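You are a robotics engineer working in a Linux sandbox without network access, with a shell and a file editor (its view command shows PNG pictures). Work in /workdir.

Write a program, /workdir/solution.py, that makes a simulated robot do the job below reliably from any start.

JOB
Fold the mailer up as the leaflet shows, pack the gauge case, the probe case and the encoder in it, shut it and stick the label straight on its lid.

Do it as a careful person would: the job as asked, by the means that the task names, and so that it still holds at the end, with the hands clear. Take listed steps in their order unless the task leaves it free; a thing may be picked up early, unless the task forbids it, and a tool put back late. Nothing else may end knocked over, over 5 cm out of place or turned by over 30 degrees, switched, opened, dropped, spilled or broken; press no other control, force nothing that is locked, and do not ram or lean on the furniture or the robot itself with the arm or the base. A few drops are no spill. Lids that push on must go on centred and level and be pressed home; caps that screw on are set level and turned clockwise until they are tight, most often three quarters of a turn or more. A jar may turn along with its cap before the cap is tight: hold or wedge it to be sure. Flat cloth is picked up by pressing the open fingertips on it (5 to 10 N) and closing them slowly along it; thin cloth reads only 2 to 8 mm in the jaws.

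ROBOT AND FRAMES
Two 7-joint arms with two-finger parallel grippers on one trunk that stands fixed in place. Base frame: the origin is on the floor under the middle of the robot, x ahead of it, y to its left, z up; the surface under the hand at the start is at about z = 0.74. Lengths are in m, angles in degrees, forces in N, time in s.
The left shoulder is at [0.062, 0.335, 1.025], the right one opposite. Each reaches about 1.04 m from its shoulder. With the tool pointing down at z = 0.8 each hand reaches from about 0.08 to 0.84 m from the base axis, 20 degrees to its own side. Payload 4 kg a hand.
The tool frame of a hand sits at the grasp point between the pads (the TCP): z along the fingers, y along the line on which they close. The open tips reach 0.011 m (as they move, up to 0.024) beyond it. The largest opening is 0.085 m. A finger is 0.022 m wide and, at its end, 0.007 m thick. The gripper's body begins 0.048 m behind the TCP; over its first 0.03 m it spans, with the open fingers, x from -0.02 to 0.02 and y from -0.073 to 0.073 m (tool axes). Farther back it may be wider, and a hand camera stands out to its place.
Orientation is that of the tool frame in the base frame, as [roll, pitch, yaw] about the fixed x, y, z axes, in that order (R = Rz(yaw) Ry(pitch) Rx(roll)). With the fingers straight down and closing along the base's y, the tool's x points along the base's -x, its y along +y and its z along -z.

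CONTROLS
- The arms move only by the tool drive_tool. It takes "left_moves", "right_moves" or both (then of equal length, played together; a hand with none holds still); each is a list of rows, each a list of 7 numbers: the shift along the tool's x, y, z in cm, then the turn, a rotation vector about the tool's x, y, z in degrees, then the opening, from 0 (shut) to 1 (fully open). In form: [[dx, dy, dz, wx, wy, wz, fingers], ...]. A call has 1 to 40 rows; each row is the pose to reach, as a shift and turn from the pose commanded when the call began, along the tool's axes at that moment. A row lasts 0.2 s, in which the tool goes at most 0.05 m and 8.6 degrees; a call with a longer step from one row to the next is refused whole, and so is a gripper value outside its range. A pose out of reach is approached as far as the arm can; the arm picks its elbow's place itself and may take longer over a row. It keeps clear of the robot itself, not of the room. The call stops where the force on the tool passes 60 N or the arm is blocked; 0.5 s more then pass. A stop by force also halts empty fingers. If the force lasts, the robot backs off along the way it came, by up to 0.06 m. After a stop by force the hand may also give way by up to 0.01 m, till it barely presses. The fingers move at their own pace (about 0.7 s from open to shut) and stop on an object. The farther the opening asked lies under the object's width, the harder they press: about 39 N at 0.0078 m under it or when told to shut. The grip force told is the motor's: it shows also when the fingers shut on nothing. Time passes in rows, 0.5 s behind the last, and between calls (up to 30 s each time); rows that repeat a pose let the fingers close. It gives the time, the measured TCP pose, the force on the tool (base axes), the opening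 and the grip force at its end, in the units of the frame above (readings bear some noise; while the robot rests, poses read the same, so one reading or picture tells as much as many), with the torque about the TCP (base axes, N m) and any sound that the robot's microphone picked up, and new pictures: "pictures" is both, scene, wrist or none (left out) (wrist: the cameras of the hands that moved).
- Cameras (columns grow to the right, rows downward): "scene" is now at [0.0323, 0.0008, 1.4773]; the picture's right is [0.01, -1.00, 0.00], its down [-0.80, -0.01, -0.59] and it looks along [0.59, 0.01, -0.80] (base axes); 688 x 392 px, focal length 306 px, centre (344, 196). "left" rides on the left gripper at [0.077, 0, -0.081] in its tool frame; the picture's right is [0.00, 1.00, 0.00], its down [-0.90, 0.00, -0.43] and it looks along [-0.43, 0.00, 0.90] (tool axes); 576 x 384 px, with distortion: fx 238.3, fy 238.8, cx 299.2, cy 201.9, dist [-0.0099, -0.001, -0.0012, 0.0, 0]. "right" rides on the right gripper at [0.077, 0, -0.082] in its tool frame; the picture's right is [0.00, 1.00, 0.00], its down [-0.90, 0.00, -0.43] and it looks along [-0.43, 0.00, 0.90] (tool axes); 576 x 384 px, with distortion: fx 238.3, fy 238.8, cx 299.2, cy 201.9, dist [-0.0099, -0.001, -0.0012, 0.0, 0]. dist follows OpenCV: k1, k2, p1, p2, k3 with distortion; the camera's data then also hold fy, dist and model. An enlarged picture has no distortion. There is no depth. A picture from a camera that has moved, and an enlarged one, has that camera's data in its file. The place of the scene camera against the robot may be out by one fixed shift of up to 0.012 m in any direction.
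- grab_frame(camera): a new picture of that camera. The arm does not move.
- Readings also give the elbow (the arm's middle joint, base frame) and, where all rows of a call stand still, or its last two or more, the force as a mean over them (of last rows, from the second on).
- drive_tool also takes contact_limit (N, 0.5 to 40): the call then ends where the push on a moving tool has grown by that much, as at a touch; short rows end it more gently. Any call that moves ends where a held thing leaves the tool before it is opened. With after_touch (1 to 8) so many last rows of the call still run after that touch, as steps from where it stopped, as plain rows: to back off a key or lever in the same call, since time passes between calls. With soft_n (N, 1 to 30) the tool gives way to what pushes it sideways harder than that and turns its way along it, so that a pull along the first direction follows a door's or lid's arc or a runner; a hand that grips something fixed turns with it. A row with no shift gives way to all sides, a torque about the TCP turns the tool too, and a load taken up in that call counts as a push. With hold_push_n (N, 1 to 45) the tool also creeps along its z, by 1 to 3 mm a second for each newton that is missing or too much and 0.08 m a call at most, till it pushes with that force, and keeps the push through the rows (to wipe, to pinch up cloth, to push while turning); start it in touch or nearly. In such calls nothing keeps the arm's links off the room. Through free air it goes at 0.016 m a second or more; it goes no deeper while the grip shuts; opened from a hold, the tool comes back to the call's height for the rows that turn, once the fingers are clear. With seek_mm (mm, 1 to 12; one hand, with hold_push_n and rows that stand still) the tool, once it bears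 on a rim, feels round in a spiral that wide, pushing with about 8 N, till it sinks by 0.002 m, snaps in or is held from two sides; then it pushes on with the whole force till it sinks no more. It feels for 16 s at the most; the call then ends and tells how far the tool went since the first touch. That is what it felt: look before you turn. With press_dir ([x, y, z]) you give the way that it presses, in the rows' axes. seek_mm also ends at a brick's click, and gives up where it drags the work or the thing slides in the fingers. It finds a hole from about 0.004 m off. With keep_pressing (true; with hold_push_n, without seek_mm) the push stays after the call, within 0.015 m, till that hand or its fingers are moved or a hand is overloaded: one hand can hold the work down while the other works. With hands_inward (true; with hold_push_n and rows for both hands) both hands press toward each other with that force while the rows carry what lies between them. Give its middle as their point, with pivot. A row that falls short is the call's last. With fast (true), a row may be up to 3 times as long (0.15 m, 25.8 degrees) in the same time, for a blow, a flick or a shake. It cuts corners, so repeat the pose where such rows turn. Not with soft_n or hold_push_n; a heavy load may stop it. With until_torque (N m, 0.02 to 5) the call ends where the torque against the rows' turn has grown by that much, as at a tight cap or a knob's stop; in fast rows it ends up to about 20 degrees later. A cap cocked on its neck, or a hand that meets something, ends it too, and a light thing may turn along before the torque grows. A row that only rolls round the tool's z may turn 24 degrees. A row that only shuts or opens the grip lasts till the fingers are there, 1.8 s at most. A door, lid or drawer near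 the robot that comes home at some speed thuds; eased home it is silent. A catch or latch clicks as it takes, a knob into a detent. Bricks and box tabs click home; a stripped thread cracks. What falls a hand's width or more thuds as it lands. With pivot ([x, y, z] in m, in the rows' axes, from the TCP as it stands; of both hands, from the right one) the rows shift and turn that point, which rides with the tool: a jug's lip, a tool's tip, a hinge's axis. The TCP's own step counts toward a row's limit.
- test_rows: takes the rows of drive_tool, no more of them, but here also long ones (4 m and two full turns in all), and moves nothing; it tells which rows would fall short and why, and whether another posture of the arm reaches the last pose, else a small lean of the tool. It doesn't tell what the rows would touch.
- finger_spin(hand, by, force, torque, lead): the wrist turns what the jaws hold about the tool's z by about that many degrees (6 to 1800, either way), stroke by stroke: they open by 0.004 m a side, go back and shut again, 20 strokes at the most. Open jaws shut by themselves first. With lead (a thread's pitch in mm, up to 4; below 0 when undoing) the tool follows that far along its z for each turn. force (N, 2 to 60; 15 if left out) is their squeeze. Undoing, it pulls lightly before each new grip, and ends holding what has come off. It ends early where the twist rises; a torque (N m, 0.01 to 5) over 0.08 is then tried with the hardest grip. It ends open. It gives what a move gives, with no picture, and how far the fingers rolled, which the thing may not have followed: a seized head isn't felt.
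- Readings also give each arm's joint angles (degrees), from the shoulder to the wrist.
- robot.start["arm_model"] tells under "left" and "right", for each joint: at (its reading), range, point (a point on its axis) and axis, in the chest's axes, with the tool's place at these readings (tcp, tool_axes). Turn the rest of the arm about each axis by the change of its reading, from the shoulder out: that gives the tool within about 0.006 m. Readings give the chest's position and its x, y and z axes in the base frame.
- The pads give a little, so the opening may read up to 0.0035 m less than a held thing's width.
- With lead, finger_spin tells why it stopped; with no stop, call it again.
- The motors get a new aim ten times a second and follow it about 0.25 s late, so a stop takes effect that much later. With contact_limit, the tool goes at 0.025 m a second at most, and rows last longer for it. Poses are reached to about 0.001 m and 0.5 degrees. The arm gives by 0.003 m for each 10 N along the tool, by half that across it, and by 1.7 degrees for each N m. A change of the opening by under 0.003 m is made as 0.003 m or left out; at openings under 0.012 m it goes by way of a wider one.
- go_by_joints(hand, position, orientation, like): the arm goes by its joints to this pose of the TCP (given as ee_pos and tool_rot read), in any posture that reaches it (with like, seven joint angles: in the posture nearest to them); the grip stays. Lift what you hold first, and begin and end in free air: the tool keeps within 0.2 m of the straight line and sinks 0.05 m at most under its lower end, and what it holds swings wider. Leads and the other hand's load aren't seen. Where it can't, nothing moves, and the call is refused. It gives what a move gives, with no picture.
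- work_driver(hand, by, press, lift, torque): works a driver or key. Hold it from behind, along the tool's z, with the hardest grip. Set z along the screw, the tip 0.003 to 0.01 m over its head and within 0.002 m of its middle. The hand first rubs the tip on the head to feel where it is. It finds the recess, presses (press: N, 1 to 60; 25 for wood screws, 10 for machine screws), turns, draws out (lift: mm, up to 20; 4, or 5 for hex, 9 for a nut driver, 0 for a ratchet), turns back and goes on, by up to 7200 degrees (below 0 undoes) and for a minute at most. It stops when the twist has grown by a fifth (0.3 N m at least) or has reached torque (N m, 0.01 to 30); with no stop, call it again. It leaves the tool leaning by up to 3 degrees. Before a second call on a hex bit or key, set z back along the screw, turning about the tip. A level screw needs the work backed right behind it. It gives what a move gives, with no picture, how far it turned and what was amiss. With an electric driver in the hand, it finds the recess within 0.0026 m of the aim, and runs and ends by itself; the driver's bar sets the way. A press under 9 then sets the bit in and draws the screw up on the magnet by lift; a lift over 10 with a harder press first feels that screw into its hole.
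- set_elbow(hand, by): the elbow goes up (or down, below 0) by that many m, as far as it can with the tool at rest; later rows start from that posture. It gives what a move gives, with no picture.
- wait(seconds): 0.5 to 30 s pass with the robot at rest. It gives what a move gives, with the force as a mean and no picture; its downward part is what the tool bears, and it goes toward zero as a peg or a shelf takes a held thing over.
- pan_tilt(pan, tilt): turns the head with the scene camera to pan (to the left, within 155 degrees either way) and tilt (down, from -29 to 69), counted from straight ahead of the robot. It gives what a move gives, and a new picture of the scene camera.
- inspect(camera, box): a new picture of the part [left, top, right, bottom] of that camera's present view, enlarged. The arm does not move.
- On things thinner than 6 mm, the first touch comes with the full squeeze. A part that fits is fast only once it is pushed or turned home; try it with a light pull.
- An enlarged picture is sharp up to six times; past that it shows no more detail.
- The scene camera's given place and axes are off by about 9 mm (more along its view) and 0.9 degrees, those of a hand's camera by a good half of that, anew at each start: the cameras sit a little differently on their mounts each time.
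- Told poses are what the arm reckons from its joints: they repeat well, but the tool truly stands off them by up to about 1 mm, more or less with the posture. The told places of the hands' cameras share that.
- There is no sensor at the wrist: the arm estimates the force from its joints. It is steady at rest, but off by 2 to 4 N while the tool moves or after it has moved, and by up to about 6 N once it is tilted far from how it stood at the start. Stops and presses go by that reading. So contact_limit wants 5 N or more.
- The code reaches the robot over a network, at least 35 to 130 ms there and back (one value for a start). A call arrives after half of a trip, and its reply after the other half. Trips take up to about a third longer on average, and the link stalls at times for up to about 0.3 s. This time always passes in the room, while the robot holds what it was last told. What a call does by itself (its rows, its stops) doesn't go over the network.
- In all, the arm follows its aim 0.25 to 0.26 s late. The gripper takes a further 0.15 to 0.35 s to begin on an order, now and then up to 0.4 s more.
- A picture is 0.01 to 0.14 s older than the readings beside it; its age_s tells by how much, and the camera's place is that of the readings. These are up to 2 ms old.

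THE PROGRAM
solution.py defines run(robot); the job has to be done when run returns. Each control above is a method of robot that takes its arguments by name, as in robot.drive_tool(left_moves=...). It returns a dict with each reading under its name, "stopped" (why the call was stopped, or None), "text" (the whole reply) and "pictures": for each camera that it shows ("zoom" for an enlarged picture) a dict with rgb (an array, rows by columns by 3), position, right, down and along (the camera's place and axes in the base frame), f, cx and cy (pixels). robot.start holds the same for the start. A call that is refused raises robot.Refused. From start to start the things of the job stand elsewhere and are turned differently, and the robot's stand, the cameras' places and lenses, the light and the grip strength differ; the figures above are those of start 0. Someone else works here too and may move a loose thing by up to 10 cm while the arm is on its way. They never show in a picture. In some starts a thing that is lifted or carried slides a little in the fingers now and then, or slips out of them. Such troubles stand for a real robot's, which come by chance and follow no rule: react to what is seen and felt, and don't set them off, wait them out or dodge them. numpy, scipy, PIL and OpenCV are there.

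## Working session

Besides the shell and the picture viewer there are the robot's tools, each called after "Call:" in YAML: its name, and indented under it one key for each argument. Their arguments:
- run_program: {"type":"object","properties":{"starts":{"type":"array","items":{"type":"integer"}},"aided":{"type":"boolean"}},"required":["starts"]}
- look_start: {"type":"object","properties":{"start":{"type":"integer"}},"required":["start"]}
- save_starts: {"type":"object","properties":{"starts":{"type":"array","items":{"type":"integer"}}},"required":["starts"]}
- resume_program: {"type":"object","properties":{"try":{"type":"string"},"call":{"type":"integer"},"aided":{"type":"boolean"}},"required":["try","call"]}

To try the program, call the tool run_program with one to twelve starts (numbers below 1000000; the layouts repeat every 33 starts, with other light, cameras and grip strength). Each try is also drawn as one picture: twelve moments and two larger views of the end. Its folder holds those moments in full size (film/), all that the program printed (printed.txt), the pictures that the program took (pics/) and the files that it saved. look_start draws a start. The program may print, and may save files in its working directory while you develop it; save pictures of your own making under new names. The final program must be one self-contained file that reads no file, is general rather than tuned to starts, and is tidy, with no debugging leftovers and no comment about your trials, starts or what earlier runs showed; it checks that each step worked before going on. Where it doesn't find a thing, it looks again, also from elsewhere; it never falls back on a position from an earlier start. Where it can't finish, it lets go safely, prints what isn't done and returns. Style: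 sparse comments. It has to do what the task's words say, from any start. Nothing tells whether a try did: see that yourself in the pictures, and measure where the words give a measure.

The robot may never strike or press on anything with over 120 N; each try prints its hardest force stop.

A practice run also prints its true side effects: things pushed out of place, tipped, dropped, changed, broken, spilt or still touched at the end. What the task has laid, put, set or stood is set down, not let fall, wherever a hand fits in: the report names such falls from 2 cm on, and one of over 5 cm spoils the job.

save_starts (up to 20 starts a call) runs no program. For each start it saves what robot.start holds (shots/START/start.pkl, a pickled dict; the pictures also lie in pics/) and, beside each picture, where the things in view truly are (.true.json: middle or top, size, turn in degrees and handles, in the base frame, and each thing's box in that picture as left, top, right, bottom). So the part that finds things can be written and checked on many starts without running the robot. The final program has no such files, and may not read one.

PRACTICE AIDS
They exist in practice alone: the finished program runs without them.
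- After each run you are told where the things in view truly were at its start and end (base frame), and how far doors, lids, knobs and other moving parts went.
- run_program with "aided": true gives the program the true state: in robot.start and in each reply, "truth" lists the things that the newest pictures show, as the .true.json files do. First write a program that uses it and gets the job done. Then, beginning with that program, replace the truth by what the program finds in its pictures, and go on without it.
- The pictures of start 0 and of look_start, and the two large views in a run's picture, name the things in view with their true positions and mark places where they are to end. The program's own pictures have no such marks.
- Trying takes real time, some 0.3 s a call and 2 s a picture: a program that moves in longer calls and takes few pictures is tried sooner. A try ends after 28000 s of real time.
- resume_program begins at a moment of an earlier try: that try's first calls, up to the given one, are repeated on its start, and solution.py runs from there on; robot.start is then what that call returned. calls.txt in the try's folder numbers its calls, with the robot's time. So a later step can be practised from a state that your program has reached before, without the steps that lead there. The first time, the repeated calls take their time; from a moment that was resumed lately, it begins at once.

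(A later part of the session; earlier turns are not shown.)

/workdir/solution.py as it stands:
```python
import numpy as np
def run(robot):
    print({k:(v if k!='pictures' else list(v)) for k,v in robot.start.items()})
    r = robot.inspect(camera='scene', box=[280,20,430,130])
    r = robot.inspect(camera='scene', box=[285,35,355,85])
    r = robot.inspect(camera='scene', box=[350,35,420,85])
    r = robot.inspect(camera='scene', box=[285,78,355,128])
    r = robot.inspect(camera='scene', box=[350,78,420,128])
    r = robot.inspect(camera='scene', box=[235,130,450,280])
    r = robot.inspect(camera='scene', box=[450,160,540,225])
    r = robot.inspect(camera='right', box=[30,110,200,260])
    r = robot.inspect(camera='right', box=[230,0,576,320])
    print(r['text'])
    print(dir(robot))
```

View /tmp/m0.png

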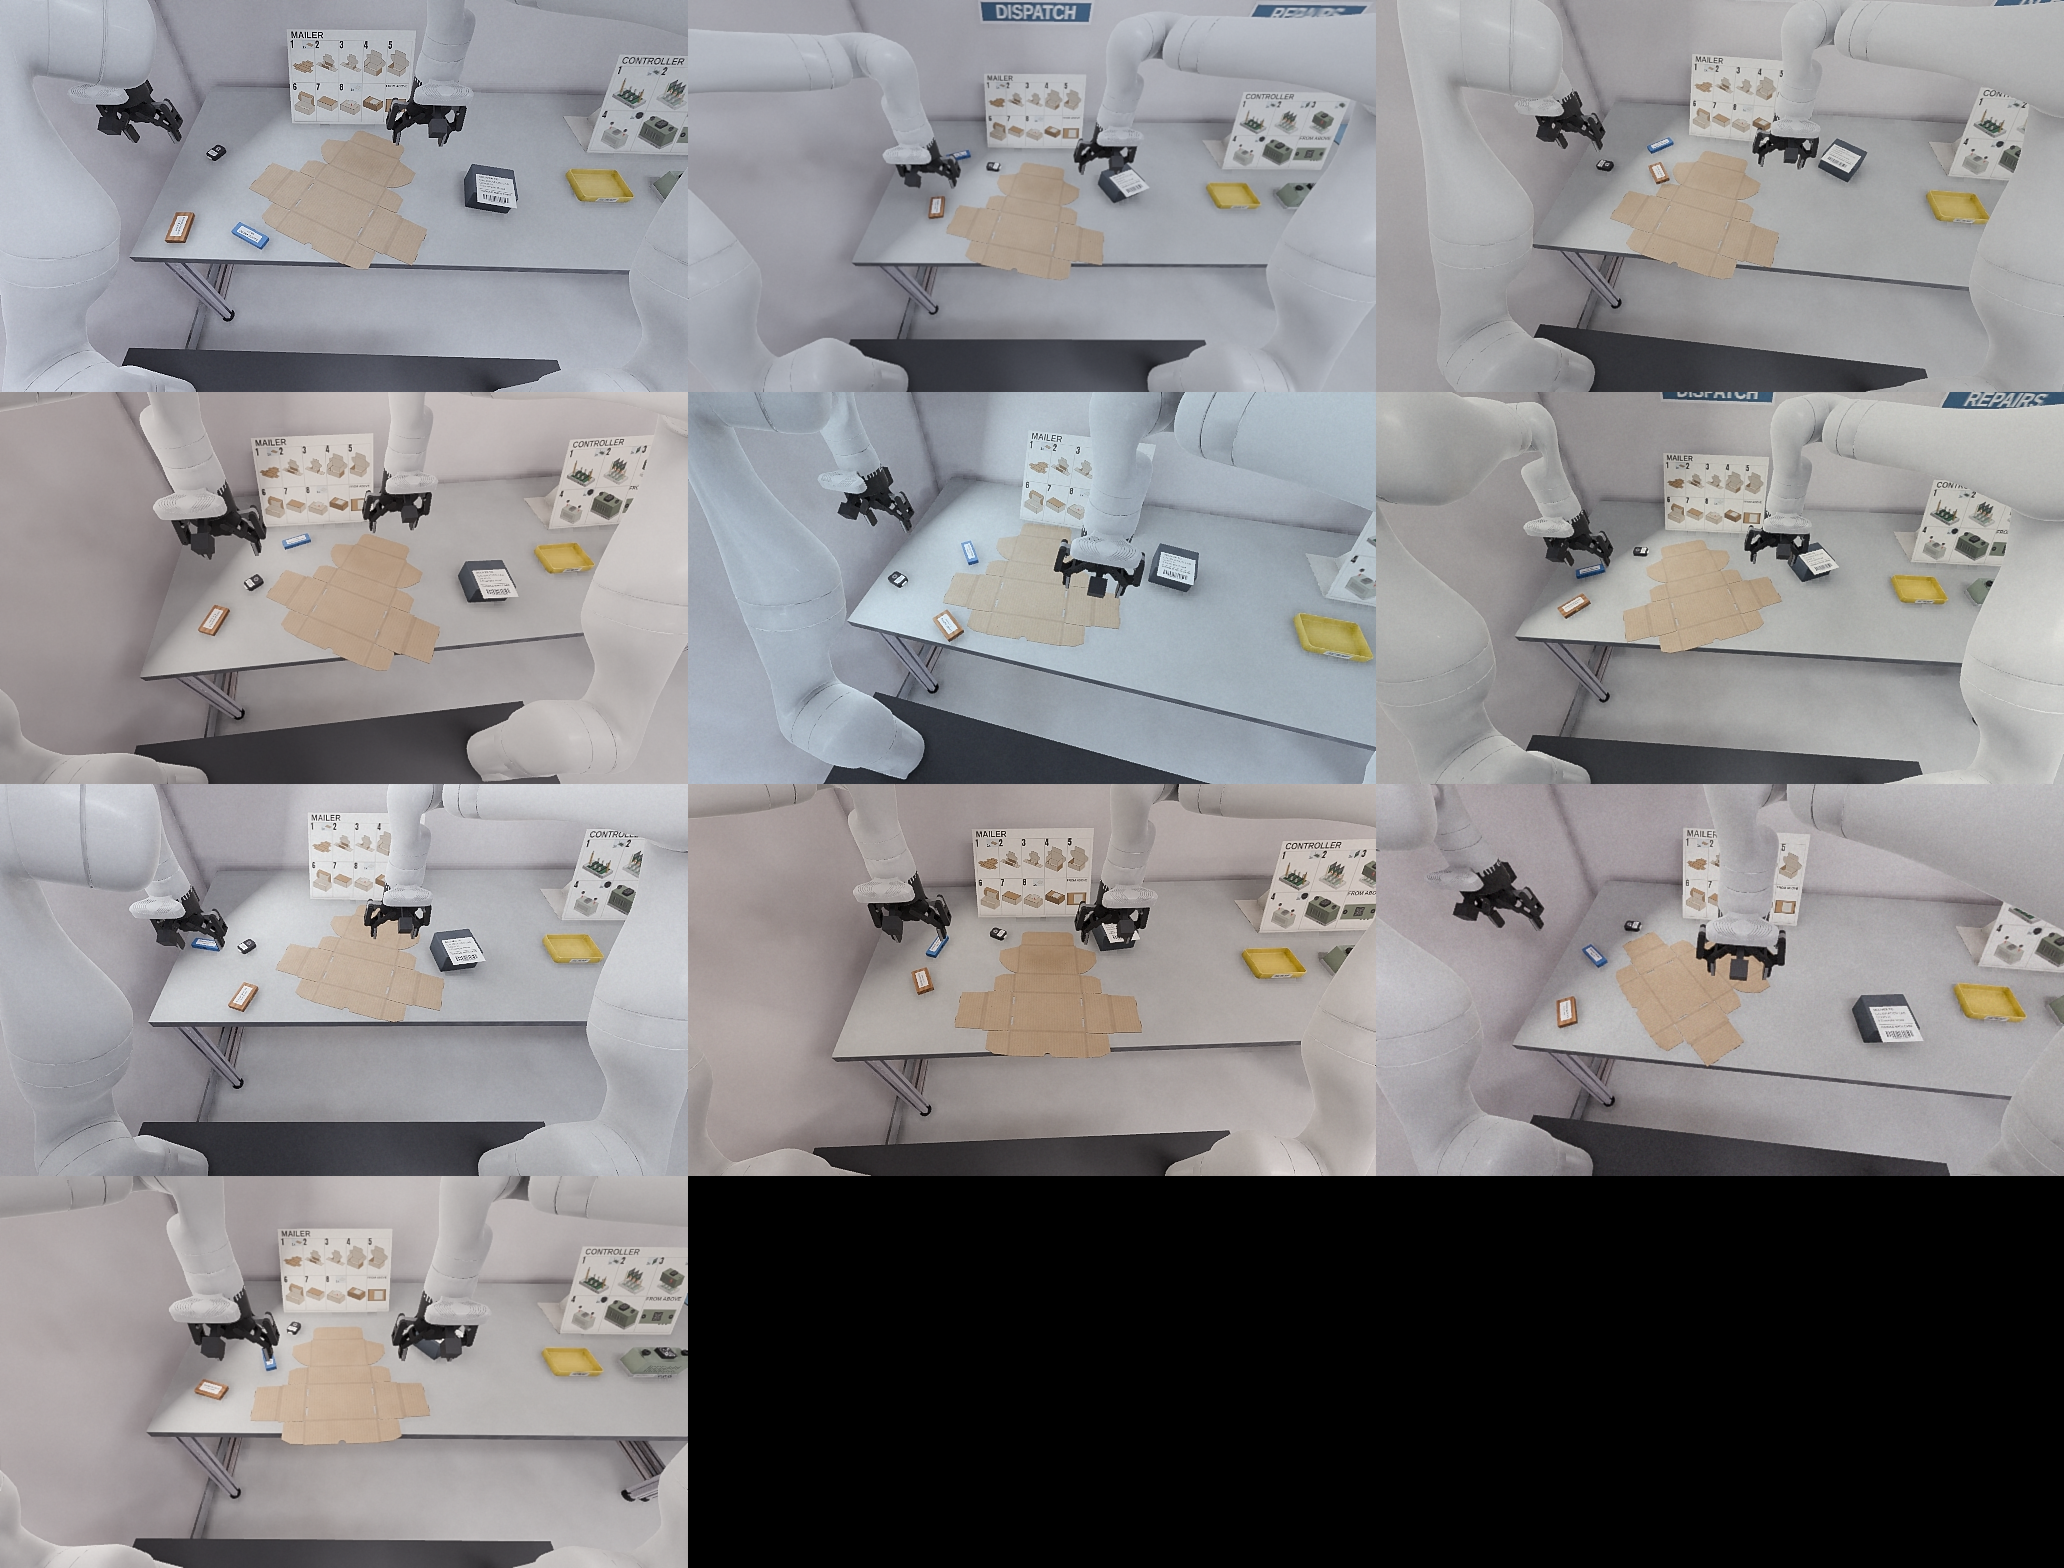

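View /tmp/m1.png

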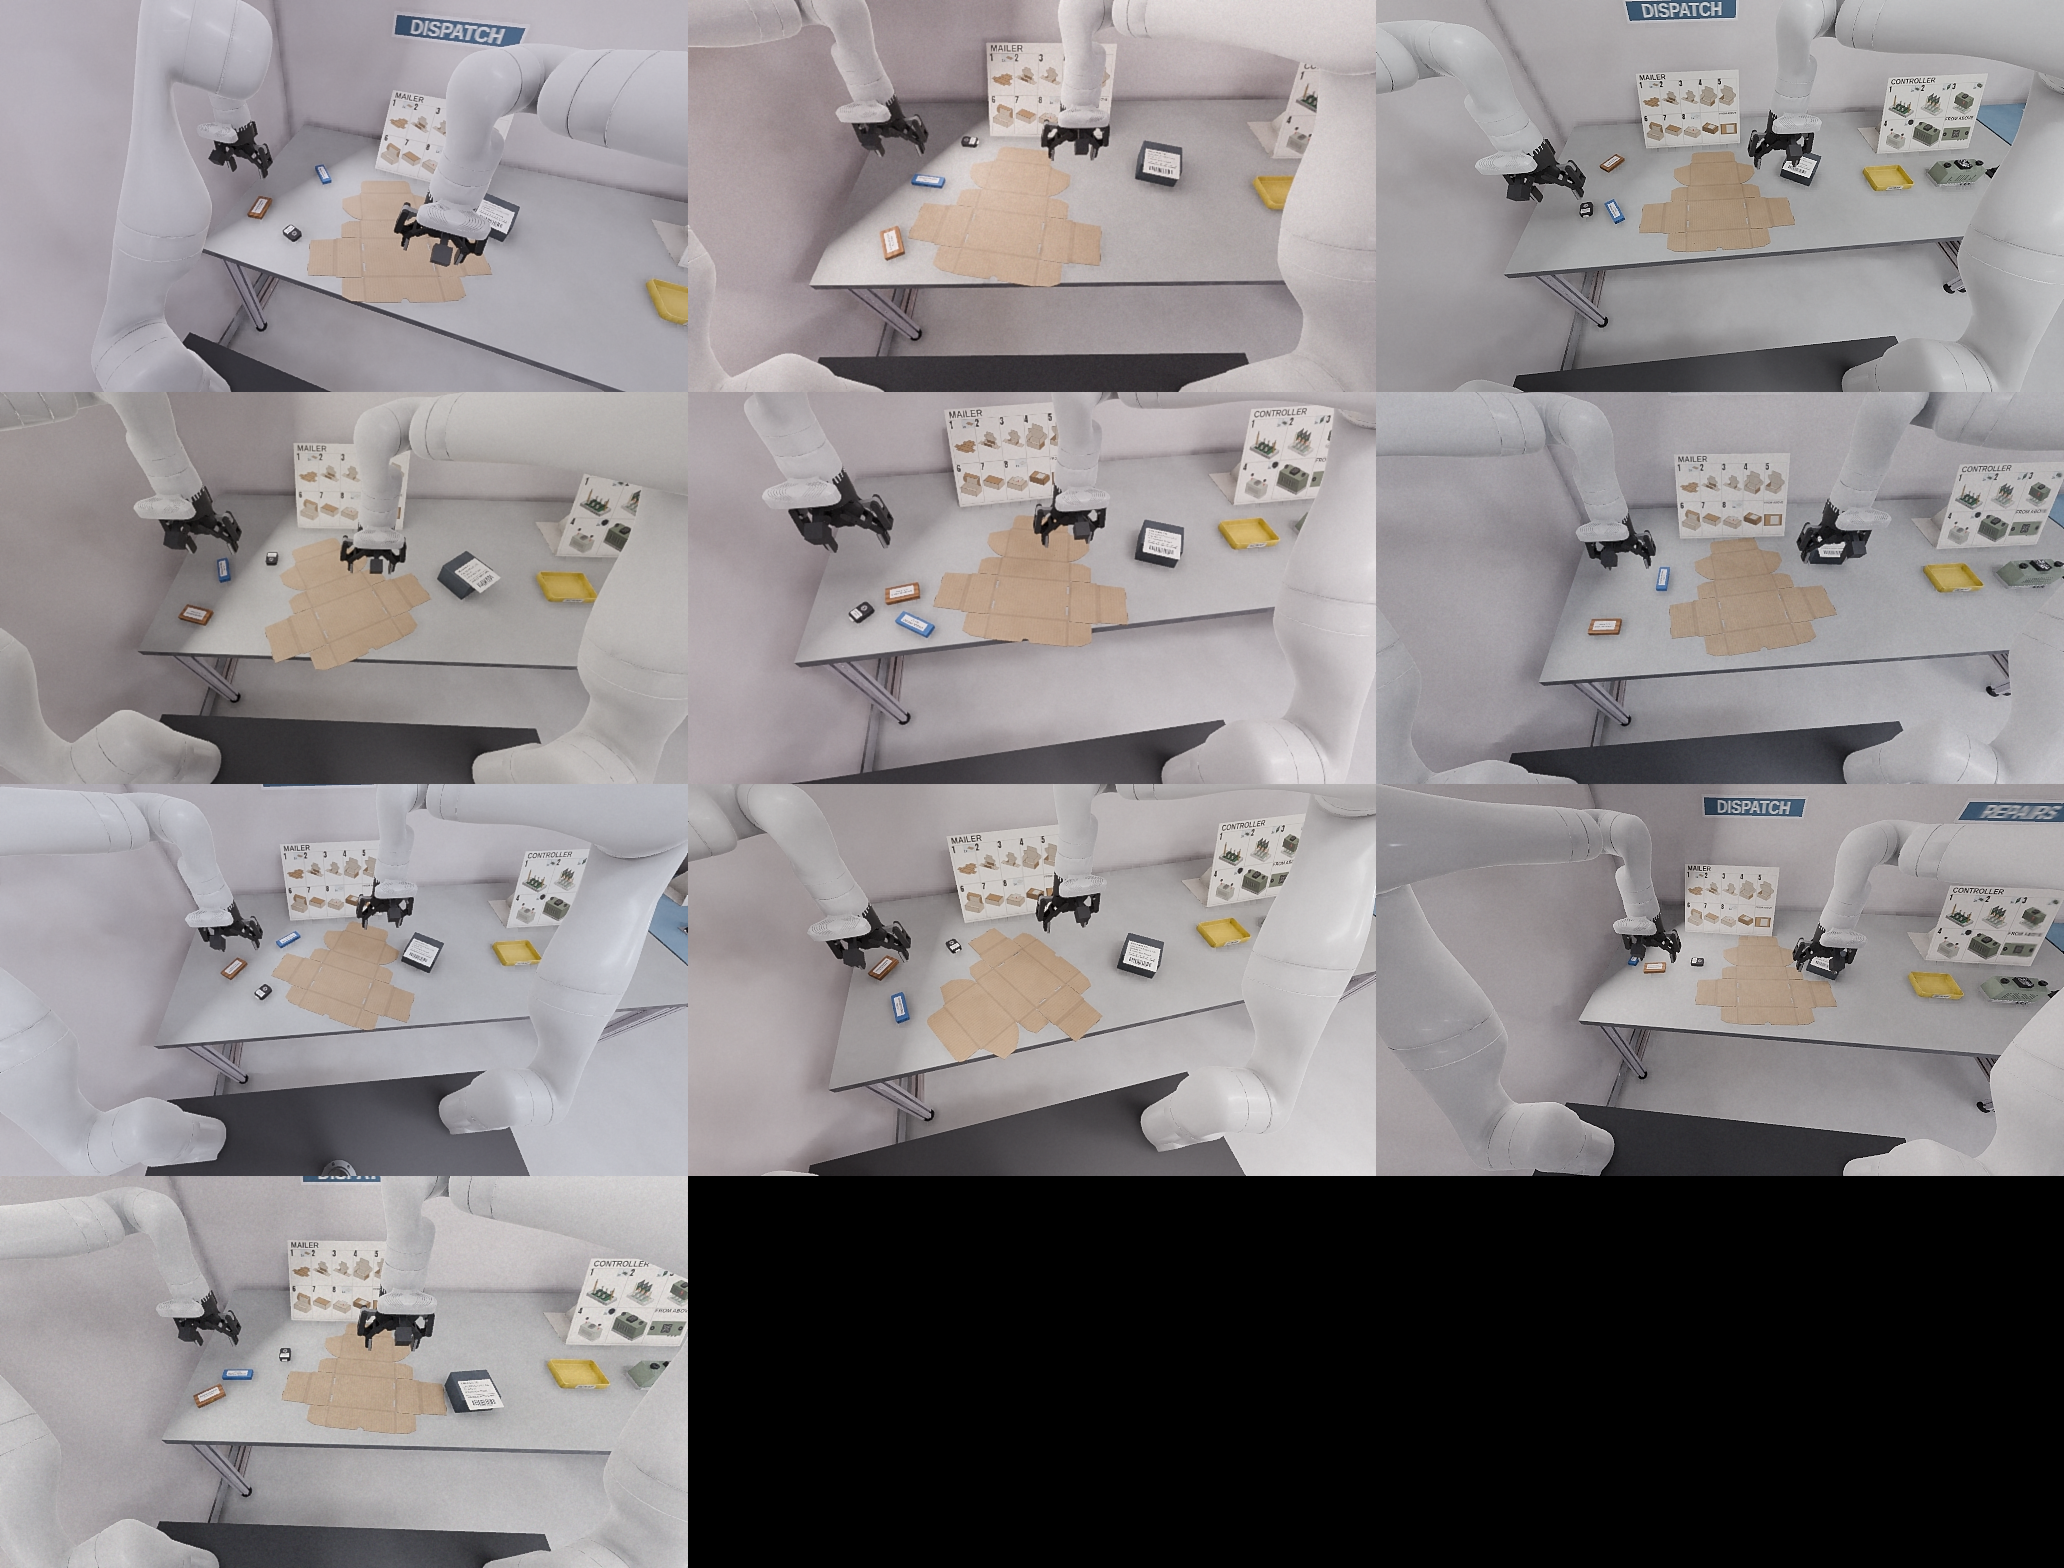

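```bash
cd /workdir; cat > /tmp/g.py <<'EOF'
import json,pickle,numpy as np,collections
A=collections.defaultdict(lambda: collections.defaultdict(list))
for s in range(20):
    T={}
    for c in ['scene','left','right']:
        for t in json.load(open(f'shots/{s}/pics/000_{c}.true.json'))['things']: T[t['name']]=t
    m=T['mailer']; 
    ax=[t['axis'] for n,t in T.items() if 'right' in n and 'axis' in t]
    a=np.radians(m['yaw'])
    # refine yaw from the far points
    P=[(np.array(T[n]['centre'])-m['centre'],sg) for n,sg in (('mailer right inner wall',1),('mailer left inner wall',-1)) if n in T]
    if P:
        v=sum(p*sg for p,sg in P); a=np.arctan2(v[1],v[0])
    R=np.array([[np.cos(a),-np.sin(a),0],[np.sin(a),np.cos(a),0],[0,0,1]])
    for n,t in T.items():
        if not n.startswith('mailer'): continue
        for k in ('centre','pivot','top'):
            if k in t: A[n][k].append(R.T@(np.array(t[k])-m['centre']))
        if 'handles' in t: A[n]['h'].append(R.T@(np.array(t['handles'][0])-m['centre']))
        if 'axis' in t: A[n]['axis'].append(R.T@np.array(t['axis'])/1000)
for n in sorted(A):
    print(n, {k:(np.round(np.mean(v,0)*1000,1).tolist()) for k,v in A[n].items()}, len(list(A[n].values())[0]))
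EOF
python3 /tmp/g.py; cat runs/002_start0/calls.txt; cat runs/002_start0/pics/006_zoom.json
```

```text
mailer {'centre': [0.0, 0.0, 0.0]} 20
mailer back wall {'centre': [-0.1, 104.2, 0.0], 'pivot': [-0.1, 66.5, 0.0], 'axis': [1.0, -0.0, 0.0]} 10
mailer front wall {'centre': [0.1, -103.7, 0.0], 'pivot': [-0.0, -66.3, 0.0], 'axis': [-1.0, 0.0, 0.0]} 15
mailer inside {'top': [0.1, 4.1, 2.0]} 20
mailer left back ear {'centre': [-135.1, 102.9, 0.0], 'pivot': [-104.8, 104.7, 0.0], 'h': [-159.4, 98.9, 0.0], 'axis': [0.0, 1.0, 0.0]} 11
mailer left front ear {'centre': [-134.9, -102.6, 0.0], 'pivot': [-104.8, -104.6, 0.0], 'h': [-159.5, -98.8, 0.0], 'axis': [0.0, 1.0, 0.0]} 16
mailer left inner wall {'centre': [-227.1, 0.0, 0.0], 'pivot': [-190.1, 0.1, 0.0], 'h': [-256.3, 0.2, 0.0], 'axis': [0.0, 1.0, 0.0]} 16
mailer left lid wing {'centre': [-125.1, 206.9, 0.0], 'pivot': [-97.0, 205.2, 0.0], 'h': [-155.5, 220.0, 0.0], 'axis': [-0.0, 1.0, 0.0]} 1
mailer left outer wall {'centre': [-146.0, 0.2, 0.0], 'pivot': [-108.3, 0.1, 0.0], 'axis': [0.0, 1.0, 0.0]} 17
mailer left wall top {'centre': [-186.8, 0.1, 0.0], 'pivot': [-183.3, 0.2, 0.0], 'axis': [0.0, 1.0, 0.0]} 16
mailer lid {'centre': [-0.5, 206.3, 0.0], 'pivot': [-0.7, 141.4, 0.0], 'axis': [1.0, 0.0, 0.0]} 3
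mailer right back ear {'centre': [135.1, 102.7, 0.0], 'pivot': [104.9, 104.7, 0.0], 'h': [159.6, 98.8, 0.0], 'axis': [-0.0, -1.0, 0.0]} 15
mailer right front ear {'centre': [135.1, -102.7, 0.0], 'pivot': [104.9, -104.6, 0.0], 'h': [159.5, -98.9, 0.0], 'axis': [-0.0, -1.0, 0.0]} 14
mailer right inner wall {'centre': [227.2, 0.0, 0.0], 'pivot': [190.1, 0.1, 0.0], 'h': [256.5, -0.1, 0.0], 'axis': [-0.0, -1.0, 0.0]} 18
mailer right lid wing {'centre': [125.4, 207.0, 0.0], 'pivot': [96.9, 204.8, 0.0], 'h': [155.0, 220.2, 0.0], 'axis': [-0.0, -1.0, 0.0]} 9
mailer right outer wall {'centre': [146.1, 0.0, 0.0], 'pivot': [108.5, 0.1, 0.0], 'axis': [-0.0, -1.0, 0.0]} 19
mailer right wall top {'centre': [186.8, -0.1, 0.0], 'pivot': [183.4, 0.1, 0.0], 'axis': [-0.0, -1.0, 0.0]} 19
mailer tuck flap {'centre': [-1.1, 305.6, 0.0], 'pivot': [-1.4, 271.2, 0.0], 'h': [-1.3, 331.2, 0.0], 'axis': [1.0, 0.0, 0.0]} 1
1 0.1 s inspect
2 0.2 s inspect
3 0.4 s inspect
4 0.5 s inspect
5 0.7 s inspect
6 0.8 s inspect
7 0.9 s inspect
8 1.1 s inspect
9 1.2 s inspect
{"position": [0.0323, 0.0009, 1.4773], "right": [0.0103, -0.9999, 0.0], "down": [-0.8045, -0.0083, -0.594], "along": [0.5939, 0.0061, -0.8045], "f": 799.1, "cx": 347.9, "cy": 172.5, "age_s": 0.036}
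```

```bash
mkdir -p /workdir/dev; cd /workdir; cat > dev/lib0.py <<'EOF'
import numpy as np, cv2, pickle
from scipy.spatial.transform import Rotation as Rot, Slerp

def unit(v):
    v=np.asarray(v,float); return v/np.linalg.norm(v)

def frame(z, y):
    z=unit(z); y=np.asarray(y,float); y=unit(y-z*(y@z)); return np.column_stack([np.cross(y,z),y,z])

def rpy(R): return Rot.from_matrix(R).as_euler('xyz',degrees=True)

class Bot:
    def __init__(s, robot):
        s.r=robot; s.last=robot.start; s.cmd={}; s.grip={}
        for h in ('left','right'):
            s.sync(h); s.grip[h]=float(np.clip(s.last[h+'_finger_gap']/0.085,0,1))
            if s.grip[h]<0.03: s.grip[h]=0.
    def pose(s,h):
        return np.array(s.last[h+'_ee_pos']), Rot.from_euler('xyz',s.last[h+'_tool_rot'],degrees=True).as_matrix()
    def sync(s,h): s.cmd[h]=s.pose(h)
    def force(s,h): return np.array(s.last[h+'_wrist_force'])
    def note(s,r):
        s.last={**s.last,**r}; return r
    def move(s, step=0.03, turn=8.0, hold=0, **kw):
        """left=/right= lists of (p,R,g) keyframes of equal length"""
        keys={h:kw.pop(h) for h in ('left','right') if kw.get(h) is not None}
        kw.pop('left',None); kw.pop('right',None)
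        keys={h:([k] if isinstance(k,tuple) else k) for h,k in keys.items()}
        n=len(next(iter(keys.values())))
        cur={h:(*s.cmd[h],s.grip[h]) for h in keys}
        rows={h:[] for h in keys}
        for i in range(n):
            m=1; tg={}
            for h in keys:
                k=tuple(keys[h][i])+(None,)*(3-len(keys[h][i]))
                tg[h]=tuple(c if v is None else v for v,c in zip(k,cur[h]))
                p,R,g=tg[h]
                m=max(m,int(np.ceil(np.linalg.norm(np.asarray(p)-cur[h][0])/step-1e-6)),int(np.ceil(np.degrees(Rot.from_matrix(cur[h][1].T@R).magnitude())/turn-1e-6)))
            for h in keys:
                p0,R0,g0=cur[h]; p,R,g=tg[h]; w=Rot.from_matrix(R0.T@R).as_rotvec()
                for j in range(1,m+1):
                    t=j/m; rows[h].append((p0+(np.asarray(p)-p0)*t, R0@Rot.from_rotvec(w*t).as_matrix(), g0+(g-g0)*t))
                cur[h]=(np.asarray(p,float),R,g)
        for h in rows: rows[h]+= [rows[h][-1]]*hold
        N=len(next(iter(rows.values())))
        pics=kw.pop('pictures',None)
        for a in range(0,N,40):
            args={}
            for h in rows:
                p0,R0=s.cmd[h]
                args[h+'_moves']=[[*(R0.T@(p-p0)*100).tolist(),*Rot.from_matrix(R0.T@R).as_rotvec(degrees=True).tolist(),float(np.clip(g,0,1))] for p,R,g in rows[h][a:a+40]]
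            if pics and a+40>=N: args['pictures']=pics
            r=s.note(s.r.drive_tool(**args,**kw))
            for h in rows:
                p,R,g=rows[h][min(a+40,N)-1]; s.cmd[h]=(p,R); s.grip[h]=g
                mp,mR=s.pose(h)
                if r['stopped'] or np.linalg.norm(mp-p)>0.015 or 'hold_push_n' in kw:
                    print('  !!',h,'stopped',r['stopped'],'err mm',np.round((mp-p)*1000,1)); s.sync(h)
            if r['stopped']: break
        return r
    def joints(s,h,p,R,like=None):
        kw={} if like is None else {'like':list(map(float,like))}
        r=s.note(s.r.go_by_joints(hand=h,position=[float(x) for x in p],orientation=rpy(R).tolist(),**kw)); s.sync(h); return r
    def show(s,tag=''):
        o=f"{tag} t={s.last['time']}"
        for h in ('left','right'):
            mp,mR=s.pose(h)
            o+=f" | {h[0]} p{np.round(mp*1000,1).tolist()} e{np.round((mp-s.cmd[h][0])*1000,1).tolist()} F{s.last[h+'_wrist_force']} gap{s.last[h+'_finger_gap']} q{np.round(s.last[h+'_joint angles']).astype(int).tolist()}"
        print(o)
def truth(r): return {t['name']:t for t in r.get('truth',[])}
def angles(r): return {n[7:]:t['now'] for n,t in truth(r).items() if 'now' in t}
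def project(pic,P):
    d=np.asarray(P,float)-pic['position']; z=d@pic['along']; x=d@pic['right']/z; y=d@pic['down']/z
    if 'dist' in pic and pic['dist'] is not None:
        k1,k2,p1,p2,k3=pic['dist']; r2=x*x+y*y; k=1+k1*r2+k2*r2**2+k3*r2**3
        x,y=x*k+2*p1*x*y+p2*(r2+2*x*x), y*k+p1*(r2+2*y*y)+2*p2*x*y
    return np.stack([pic['cx']+pic['f']*x, pic['cy']+pic.get('fy',pic['f'])*y],-1)
DOWN=frame([0,0,-1],[0,1,0])
def rz(d): return Rot.from_euler('z',d,degrees=True).as_matrix()
EOF
cat > dev/mk.sh <<'EOF'
#!/bin/bash
# usage: mk.sh exp.py  -> solution.py = lib + experiment
cat /workdir/dev/lib0.py "$@" > /workdir/solution.py
python3 -m py_compile /workdir/solution.py
EOF
chmod +x dev/mk.sh
cat > dev/e1.py <<'EOF'
def run(robot):
    b=Bot(robot); T=truth(robot.start); c=np.array(T['mailer']['centre']); M=rz(T['mailer']['yaw'])
    # camera straight down over blank
    R=DOWN@Rot.from_euler('y',25.5,degrees=True).as_matrix()
    print(R@np.array([-0.43,0,0.9]))
    out=[]
    b.move(left=(np.array([0.45,0.45,1.05]),DOWN,0.))
    for X,Y in [(0,0.0),(0.15,0.0),(0.1,0.22)]:
        cam=c+M@np.array([X,Y,0.30])
        p=cam-R@np.array([0.077,0,-0.082])
        r=b.move(right=(p,R,1.),step=0.045,pictures='wrist'); b.show()
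        out.append(r['pictures']['right'])
        r=robot.inspect(camera='right',box=[150,60,450,300]); out.append(r['pictures']['zoom'])
    pickle.dump(out,open('pics.pkl','wb'))
    # gripper seen from the scene camera
    b.move(right=(np.array([0.45,-0.35,1.05]),DOWN,1.),step=0.045)
    cam=robot.start['pictures']['scene']
    out=[]
    al=np.array(cam['along']); dn=np.array(cam['down']); rt=np.array(cam['right'])
    p=np.array(cam['position'])+al*0.55+dn*0.0
    for nm,R,gs in (('face',frame(rt,dn),(0.,0.5,1.)),('side',frame(rt,al),(0.,))):
        b.move(left=(p,R,gs[0]),step=0.045); b.show(nm)
        for g in gs:
            b.move(left=(p,R,g),hold=5)
            r=robot.inspect(camera='scene',box=[200,136,400,256]); out.append((r['pictures']['zoom'],b.pose('left'),b.last['left_finger_gap']))
    pickle.dump(out,open('grip.pkl','wb'))
EOF
dev/mk.sh dev/e1.py
```

```text
(no output)
```

Call:
run_program:
  starts: [9]
  aided: true

```text
start 9: the program ran to its end; ended at 22 s after 18 calls; force stops 0; side effects: none; picture: runs/003_start9/film.png
truly, at the start (base frame, m): mailer middle [0.535, 0.012, 0.741], turned -88.0 degrees; gauge case middle [0.569, 0.414, 0.748], turned -107.0 degrees; mailer inside top [0.539, 0.012, 0.743], turned -88.0 degrees; probe case middle [0.703, 0.259, 0.748], turned -161.0 degrees; encoder middle [0.857, 0.192, 0.748], turned 159.0 degrees; label middle [0.756, -0.344, 0.815], turned -51.0 degrees; mailer right front ear middle [0.438, -0.128, 0.741], turned to -0.0 degrees (shut 90.0, open 0.0); mailer left front ear middle [0.427, 0.142, 0.741], turned to -0.0 degrees (shut 90.0, open 0.0); mailer right wall top middle [0.543, -0.175, 0.741], turned to 0.0 degrees (shut 90.0, open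 0.0); mailer right outer wall middle [0.541, -0.134, 0.741], turned to -0.0 degrees (shut 90.0, open 0.0); mailer right inner wall middle [0.545, -0.215, 0.741], turned to 0.0 degrees (shut 90.0, open 0.0); mailer left wall top middle [0.527, 0.198, 0.741], turned to 0.0 degrees (shut 90.0, open 0.0); mailer left inner wall middle [0.525, 0.239, 0.741], turned to 0.0 degrees (shut 90.0, open 0.0); mailer left outer wall middle [0.529, 0.157, 0.741], turned to -0.0 degrees (shut 90.0, open 0.0); mailer front wall middle [0.431, 0.007, 0.741], turned to 0.0 degrees (shut 90.0, open 0.0); mailer right back ear middle [0.643, -0.119, 0.741], turned to 0.0 degrees (shut 90.0, open 0.0)
truly, at the end (base frame, m): mailer middle [0.535, 0.012, 0.741], turned -88.0 degrees; gauge case middle [0.569, 0.414, 0.748], turned -107.0 degrees; mailer inside top [0.539, 0.012, 0.743], turned -88.0 degrees; probe case middle [0.703, 0.259, 0.748], turned -161.0 degrees; encoder middle [0.857, 0.192, 0.748], turned 159.0 degrees; label middle [0.756, -0.344, 0.815], turned -51.0 degrees; mailer front wall middle [0.431, 0.007, 0.741], turned to 0.0 degrees (shut 90.0, open 0.0); mailer left front ear middle [0.427, 0.142, 0.741], turned to -0.0 degrees (shut 90.0, open 0.0); mailer right inner wall middle [0.545, -0.215, 0.741], turned to 0.0 degrees (shut 90.0, open 0.0); mailer left outer wall middle [0.529, 0.157, 0.741], turned to -0.0 degrees (shut 90.0, open 0.0); mailer right wall top middle [0.543, -0.175, 0.741], turned to 0.0 degrees (shut 90.0, open 0.0); mailer right front ear middle [0.438, -0.128, 0.741], turned to -0.0 degrees (shut 90.0, open 0.0); mailer left wall top middle [0.527, 0.198, 0.741], turned to 0.0 degrees (shut 90.0, open 0.0); mailer right outer wall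 middle [0.541, -0.134, 0.741], turned to -0.0 degrees (shut 90.0, open 0.0); mailer left inner wall middle [0.525, 0.239, 0.741], turned to 0.0 degrees (shut 90.0, open 0.0); mailer back wall middle [0.639, 0.016, 0.741], turned to -0.0 degrees (shut 90.0, open 0.0)
truly, parts that move: mailer right front ear turns from 90 (shut) to 0 (open) degrees: -0 at the start, -0 to -0 on the way, -0 at the end; mailer left front ear turns from 90 (shut) to 0 (open) degrees: -0 at the start, -0 to -0 on the way, -0 at the end; mailer right wall top turns from 90 (shut) to 0 (open) degrees: 0 at the start, 0 to 0 on the way, 0 at the end; mailer right outer wall turns from 90 (shut) to 0 (open) degrees: -0 at the start, -0 to -0 on the way, -0 at the end; mailer right inner wall turns from 90 (shut) to 0 (open) degrees: 0 at the start, 0 to 0 on the way, 0 at the end; mailer left wall top turns from 90 (shut) to 0 (open) degrees: 0 at the start, 0 to 0 on the way, 0 at the end; mailer left inner wall turns from 90 (shut) to 0 (open) degrees: 0 at the start, 0 to 0 on the way, 0 at the end; mailer left outer wall turns from 90 (shut) to 0 (open) degrees: -0 at the start, -0 to -0 on the way, -0 at the end
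[ 6.51685143e-04  0.00000000e+00 -9.97446528e-01]
  !! right stopped None err mm [-12.3 -14.4   9.9]
 t=5.6 | l p[450.1, 450.2, 1050.2] e[0.1, 0.2, 0.2] F[0.7, -1.8, 0.7] gap0.0 q[-59, 25, -62, 88, 22, 80, 175] | r p[556.9, -2.4, 943.7] e[0.0, 0.0, 0.0] F[-0.6, -1.5, -0.9] gap0.0851 q[26, 68, -17, 15, 3, 117, 146]
 t=7.1 | l p[450.3, 450.0, 1050.1] e[0.3, 0.0, 0.1] F[1.4, -1.3, 0.6] gap0.0 q[-59, 25, -62, 88, 22, 80, 175] | r p[574.9, -138.3, 933.8] e[0.5, -0.4, -0.0] F[-0.1, 0.0, -1.0] gap0.0851 q[12, 60, -15, 35, 3, 110, 158]
  !! right stopped None err mm [-192.3  -50.9   -0.6]
 t=8.1 | l p[450.2, 450.0, 1050.4] e[0.2, 0.0, 0.4] F[1.2, -1.2, 0.6] gap0.0 q[-59, 25, -62, 88, 22, 80, 175] | r p[600.3, -131.2, 933.2] e[0.0, 0.0, 0.0] F[-0.4, -0.9, -0.8] gap0.0851 q[14, 67, -14, 19, 4, 118, 159]
  !! left stopped stopped in row 11 (left hand): the arm was blocked; the commanded pose is now the measured one err mm [ 18.5 132.5  -0.7]
face t=14.3 | l p[404.4, 136.9, 1056.9] e[0.0, 0.0, 0.0] F[-1.1, 0.7, -1.1] gap0.0 q[-55, 45, -73, 107, -23, 58, 152] | r p[450.5, -350.6, 1049.3] e[0.5, -0.6, -0.7] F[0.6, -1.5, 0.0] gap0.0851 q[-28, 14, -31, 92, 8, 76, 176]
  !! left stopped stopped in row 3 (left hand): the arm was blocked; the commanded pose is now the measured one err mm [13.1 99.2 -1. ]
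  !! left stopped stopped in row 2 (left hand): the arm was blocked; the commanded pose is now the measured one err mm [10.  81.7 -1.5]
  !! left stopped stopped in row 2 (left hand): the arm was blocked (upper arm on something outside); the commanded pose is now the measured one err mm [ 8.6 70.1 -1.5]
  !! left stopped stopped in row 3 (left hand): the arm was blocked (upper arm on something outside); the commanded pose is now the measured one err mm [ 3.6 57.6 -1.2]
side t=20.2 | l p[389.5, 62.0, 1056.4] e[0.0, 0.0, 0.0] F[-1.9, -3.4, -2.7] gap0.0619 q[-51, 51, -77, 118, -34, 39, 164] | r p[450.1, -351.5, 1049.4] e[0.1, -1.5, -0.6] F[-1.6, -0.4, 0.7] gap0.0851 q[-28, 14, -31, 92, 8, 76, 176]
  !! left stopped stopped in row 2 (left hand): the arm was blocked (upper arm on something outside); the commanded pose is now the measured one err mm [ 0.5 52.5 -1.4]
```

View /workdir/runs/003_start9/film.png

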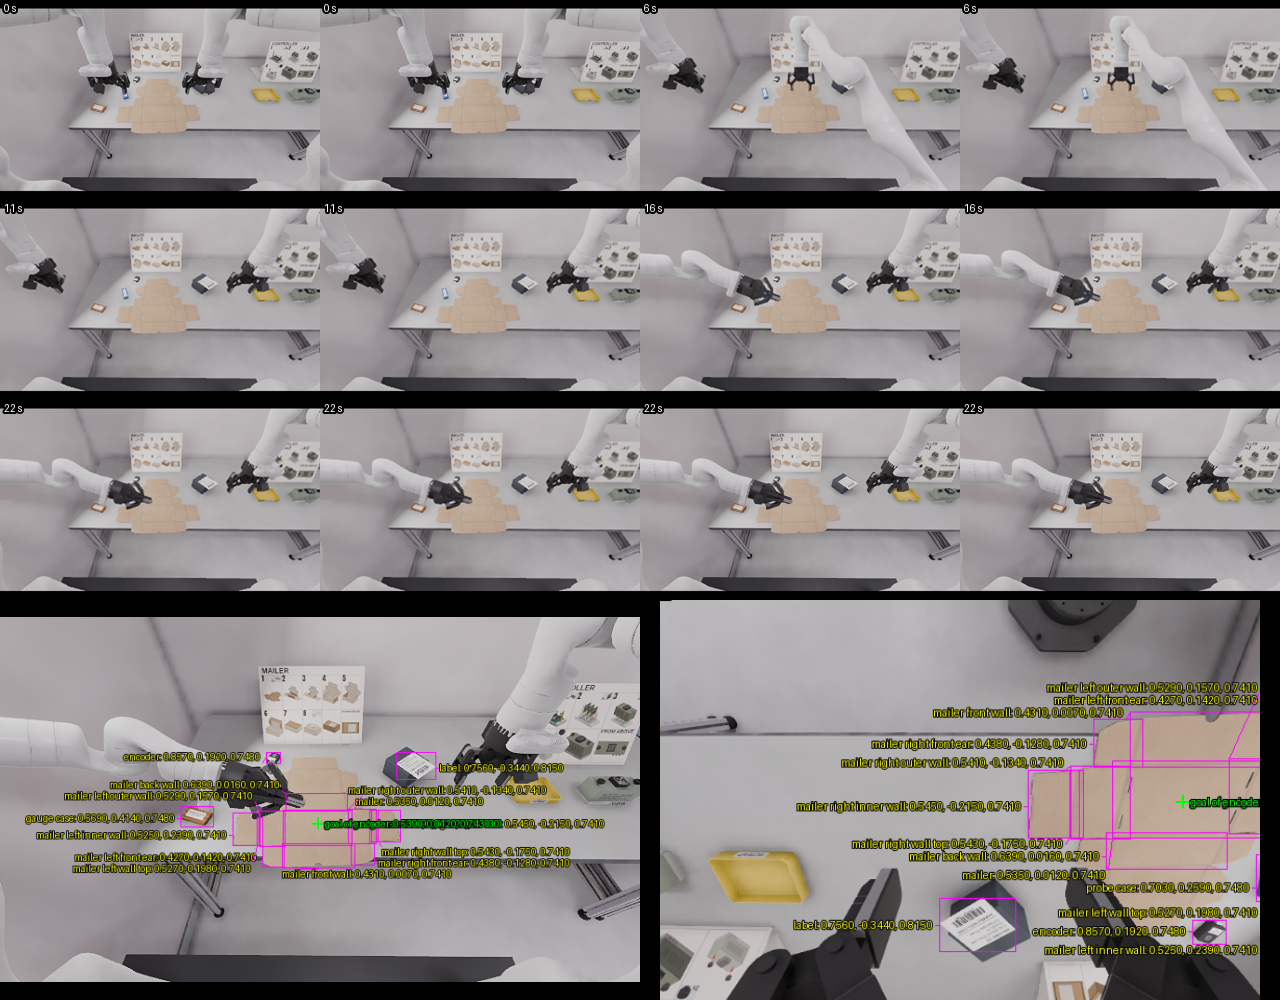

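```bash
cd /workdir; cat > /tmp/r.py <<'EOF'
import sys; sys.path.insert(0,'/workdir/dev')
from lib0 import *
P=pickle.load(open('runs/003_start9/pics.pkl','rb'))
c=np.array([0.535,0.012,0.743]); M=rz(-87.5)
s=2.0
xs=np.arange(-290,290,1/s); ys=np.arange(360,-160,-1/s)
X,Y=np.meshgrid(xs,ys)
W=c+np.stack([X,Y,0*X],-1)/1000@M.T
uv=project(P[0],W).astype(np.float32)
im=cv2.remap(P[0]['rgb'],uv[...,0],uv[...,1],cv2.INTER_CUBIC)
for p in (P[1],P[3]):
    uv=project(p,W).astype(np.float32)
    m=(uv[...,0]>0)&(uv[...,0]<p['rgb'].shape[1]-1)&(uv[...,1]>0)&(uv[...,1]<p['rgb'].shape[0]-1)
    im[m]=cv2.remap(p['rgb'],uv[...,0],uv[...,1],cv2.INTER_CUBIC)[m]
for x in range(-280,290,20):
    cv2.line(im,(int((x+290)*s),0),(int((x+290)*s),10),(255,0,0)); cv2.putText(im,str(x),(int((x+290)*s)-12,22),0,0.33,(255,0,0))
for y in range(-160,360,20):
    cv2.line(im,(0,int((360-y)*s)),(10,int((360-y)*s)),(255,0,0)); cv2.putText(im,str(y),(12,int((360-y)*s)+4),0,0.33,(255,0,0))
cv2.imwrite('/tmp/a.png',im[...,::-1])
G=pickle.load(open('runs/003_start9/grip.pkl','rb'))
ims=[g[0]['rgb'] for g in G]; print([i.shape for i in ims])
cv2.imwrite('/tmp/b.png',np.vstack([np.hstack(ims[:2]),np.hstack(ims[2:4])])[...,::-1])
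EOF
python3 /tmp/r.py
```

```text
[(392, 688, 3), (392, 688, 3), (392, 688, 3), (392, 688, 3)]
```

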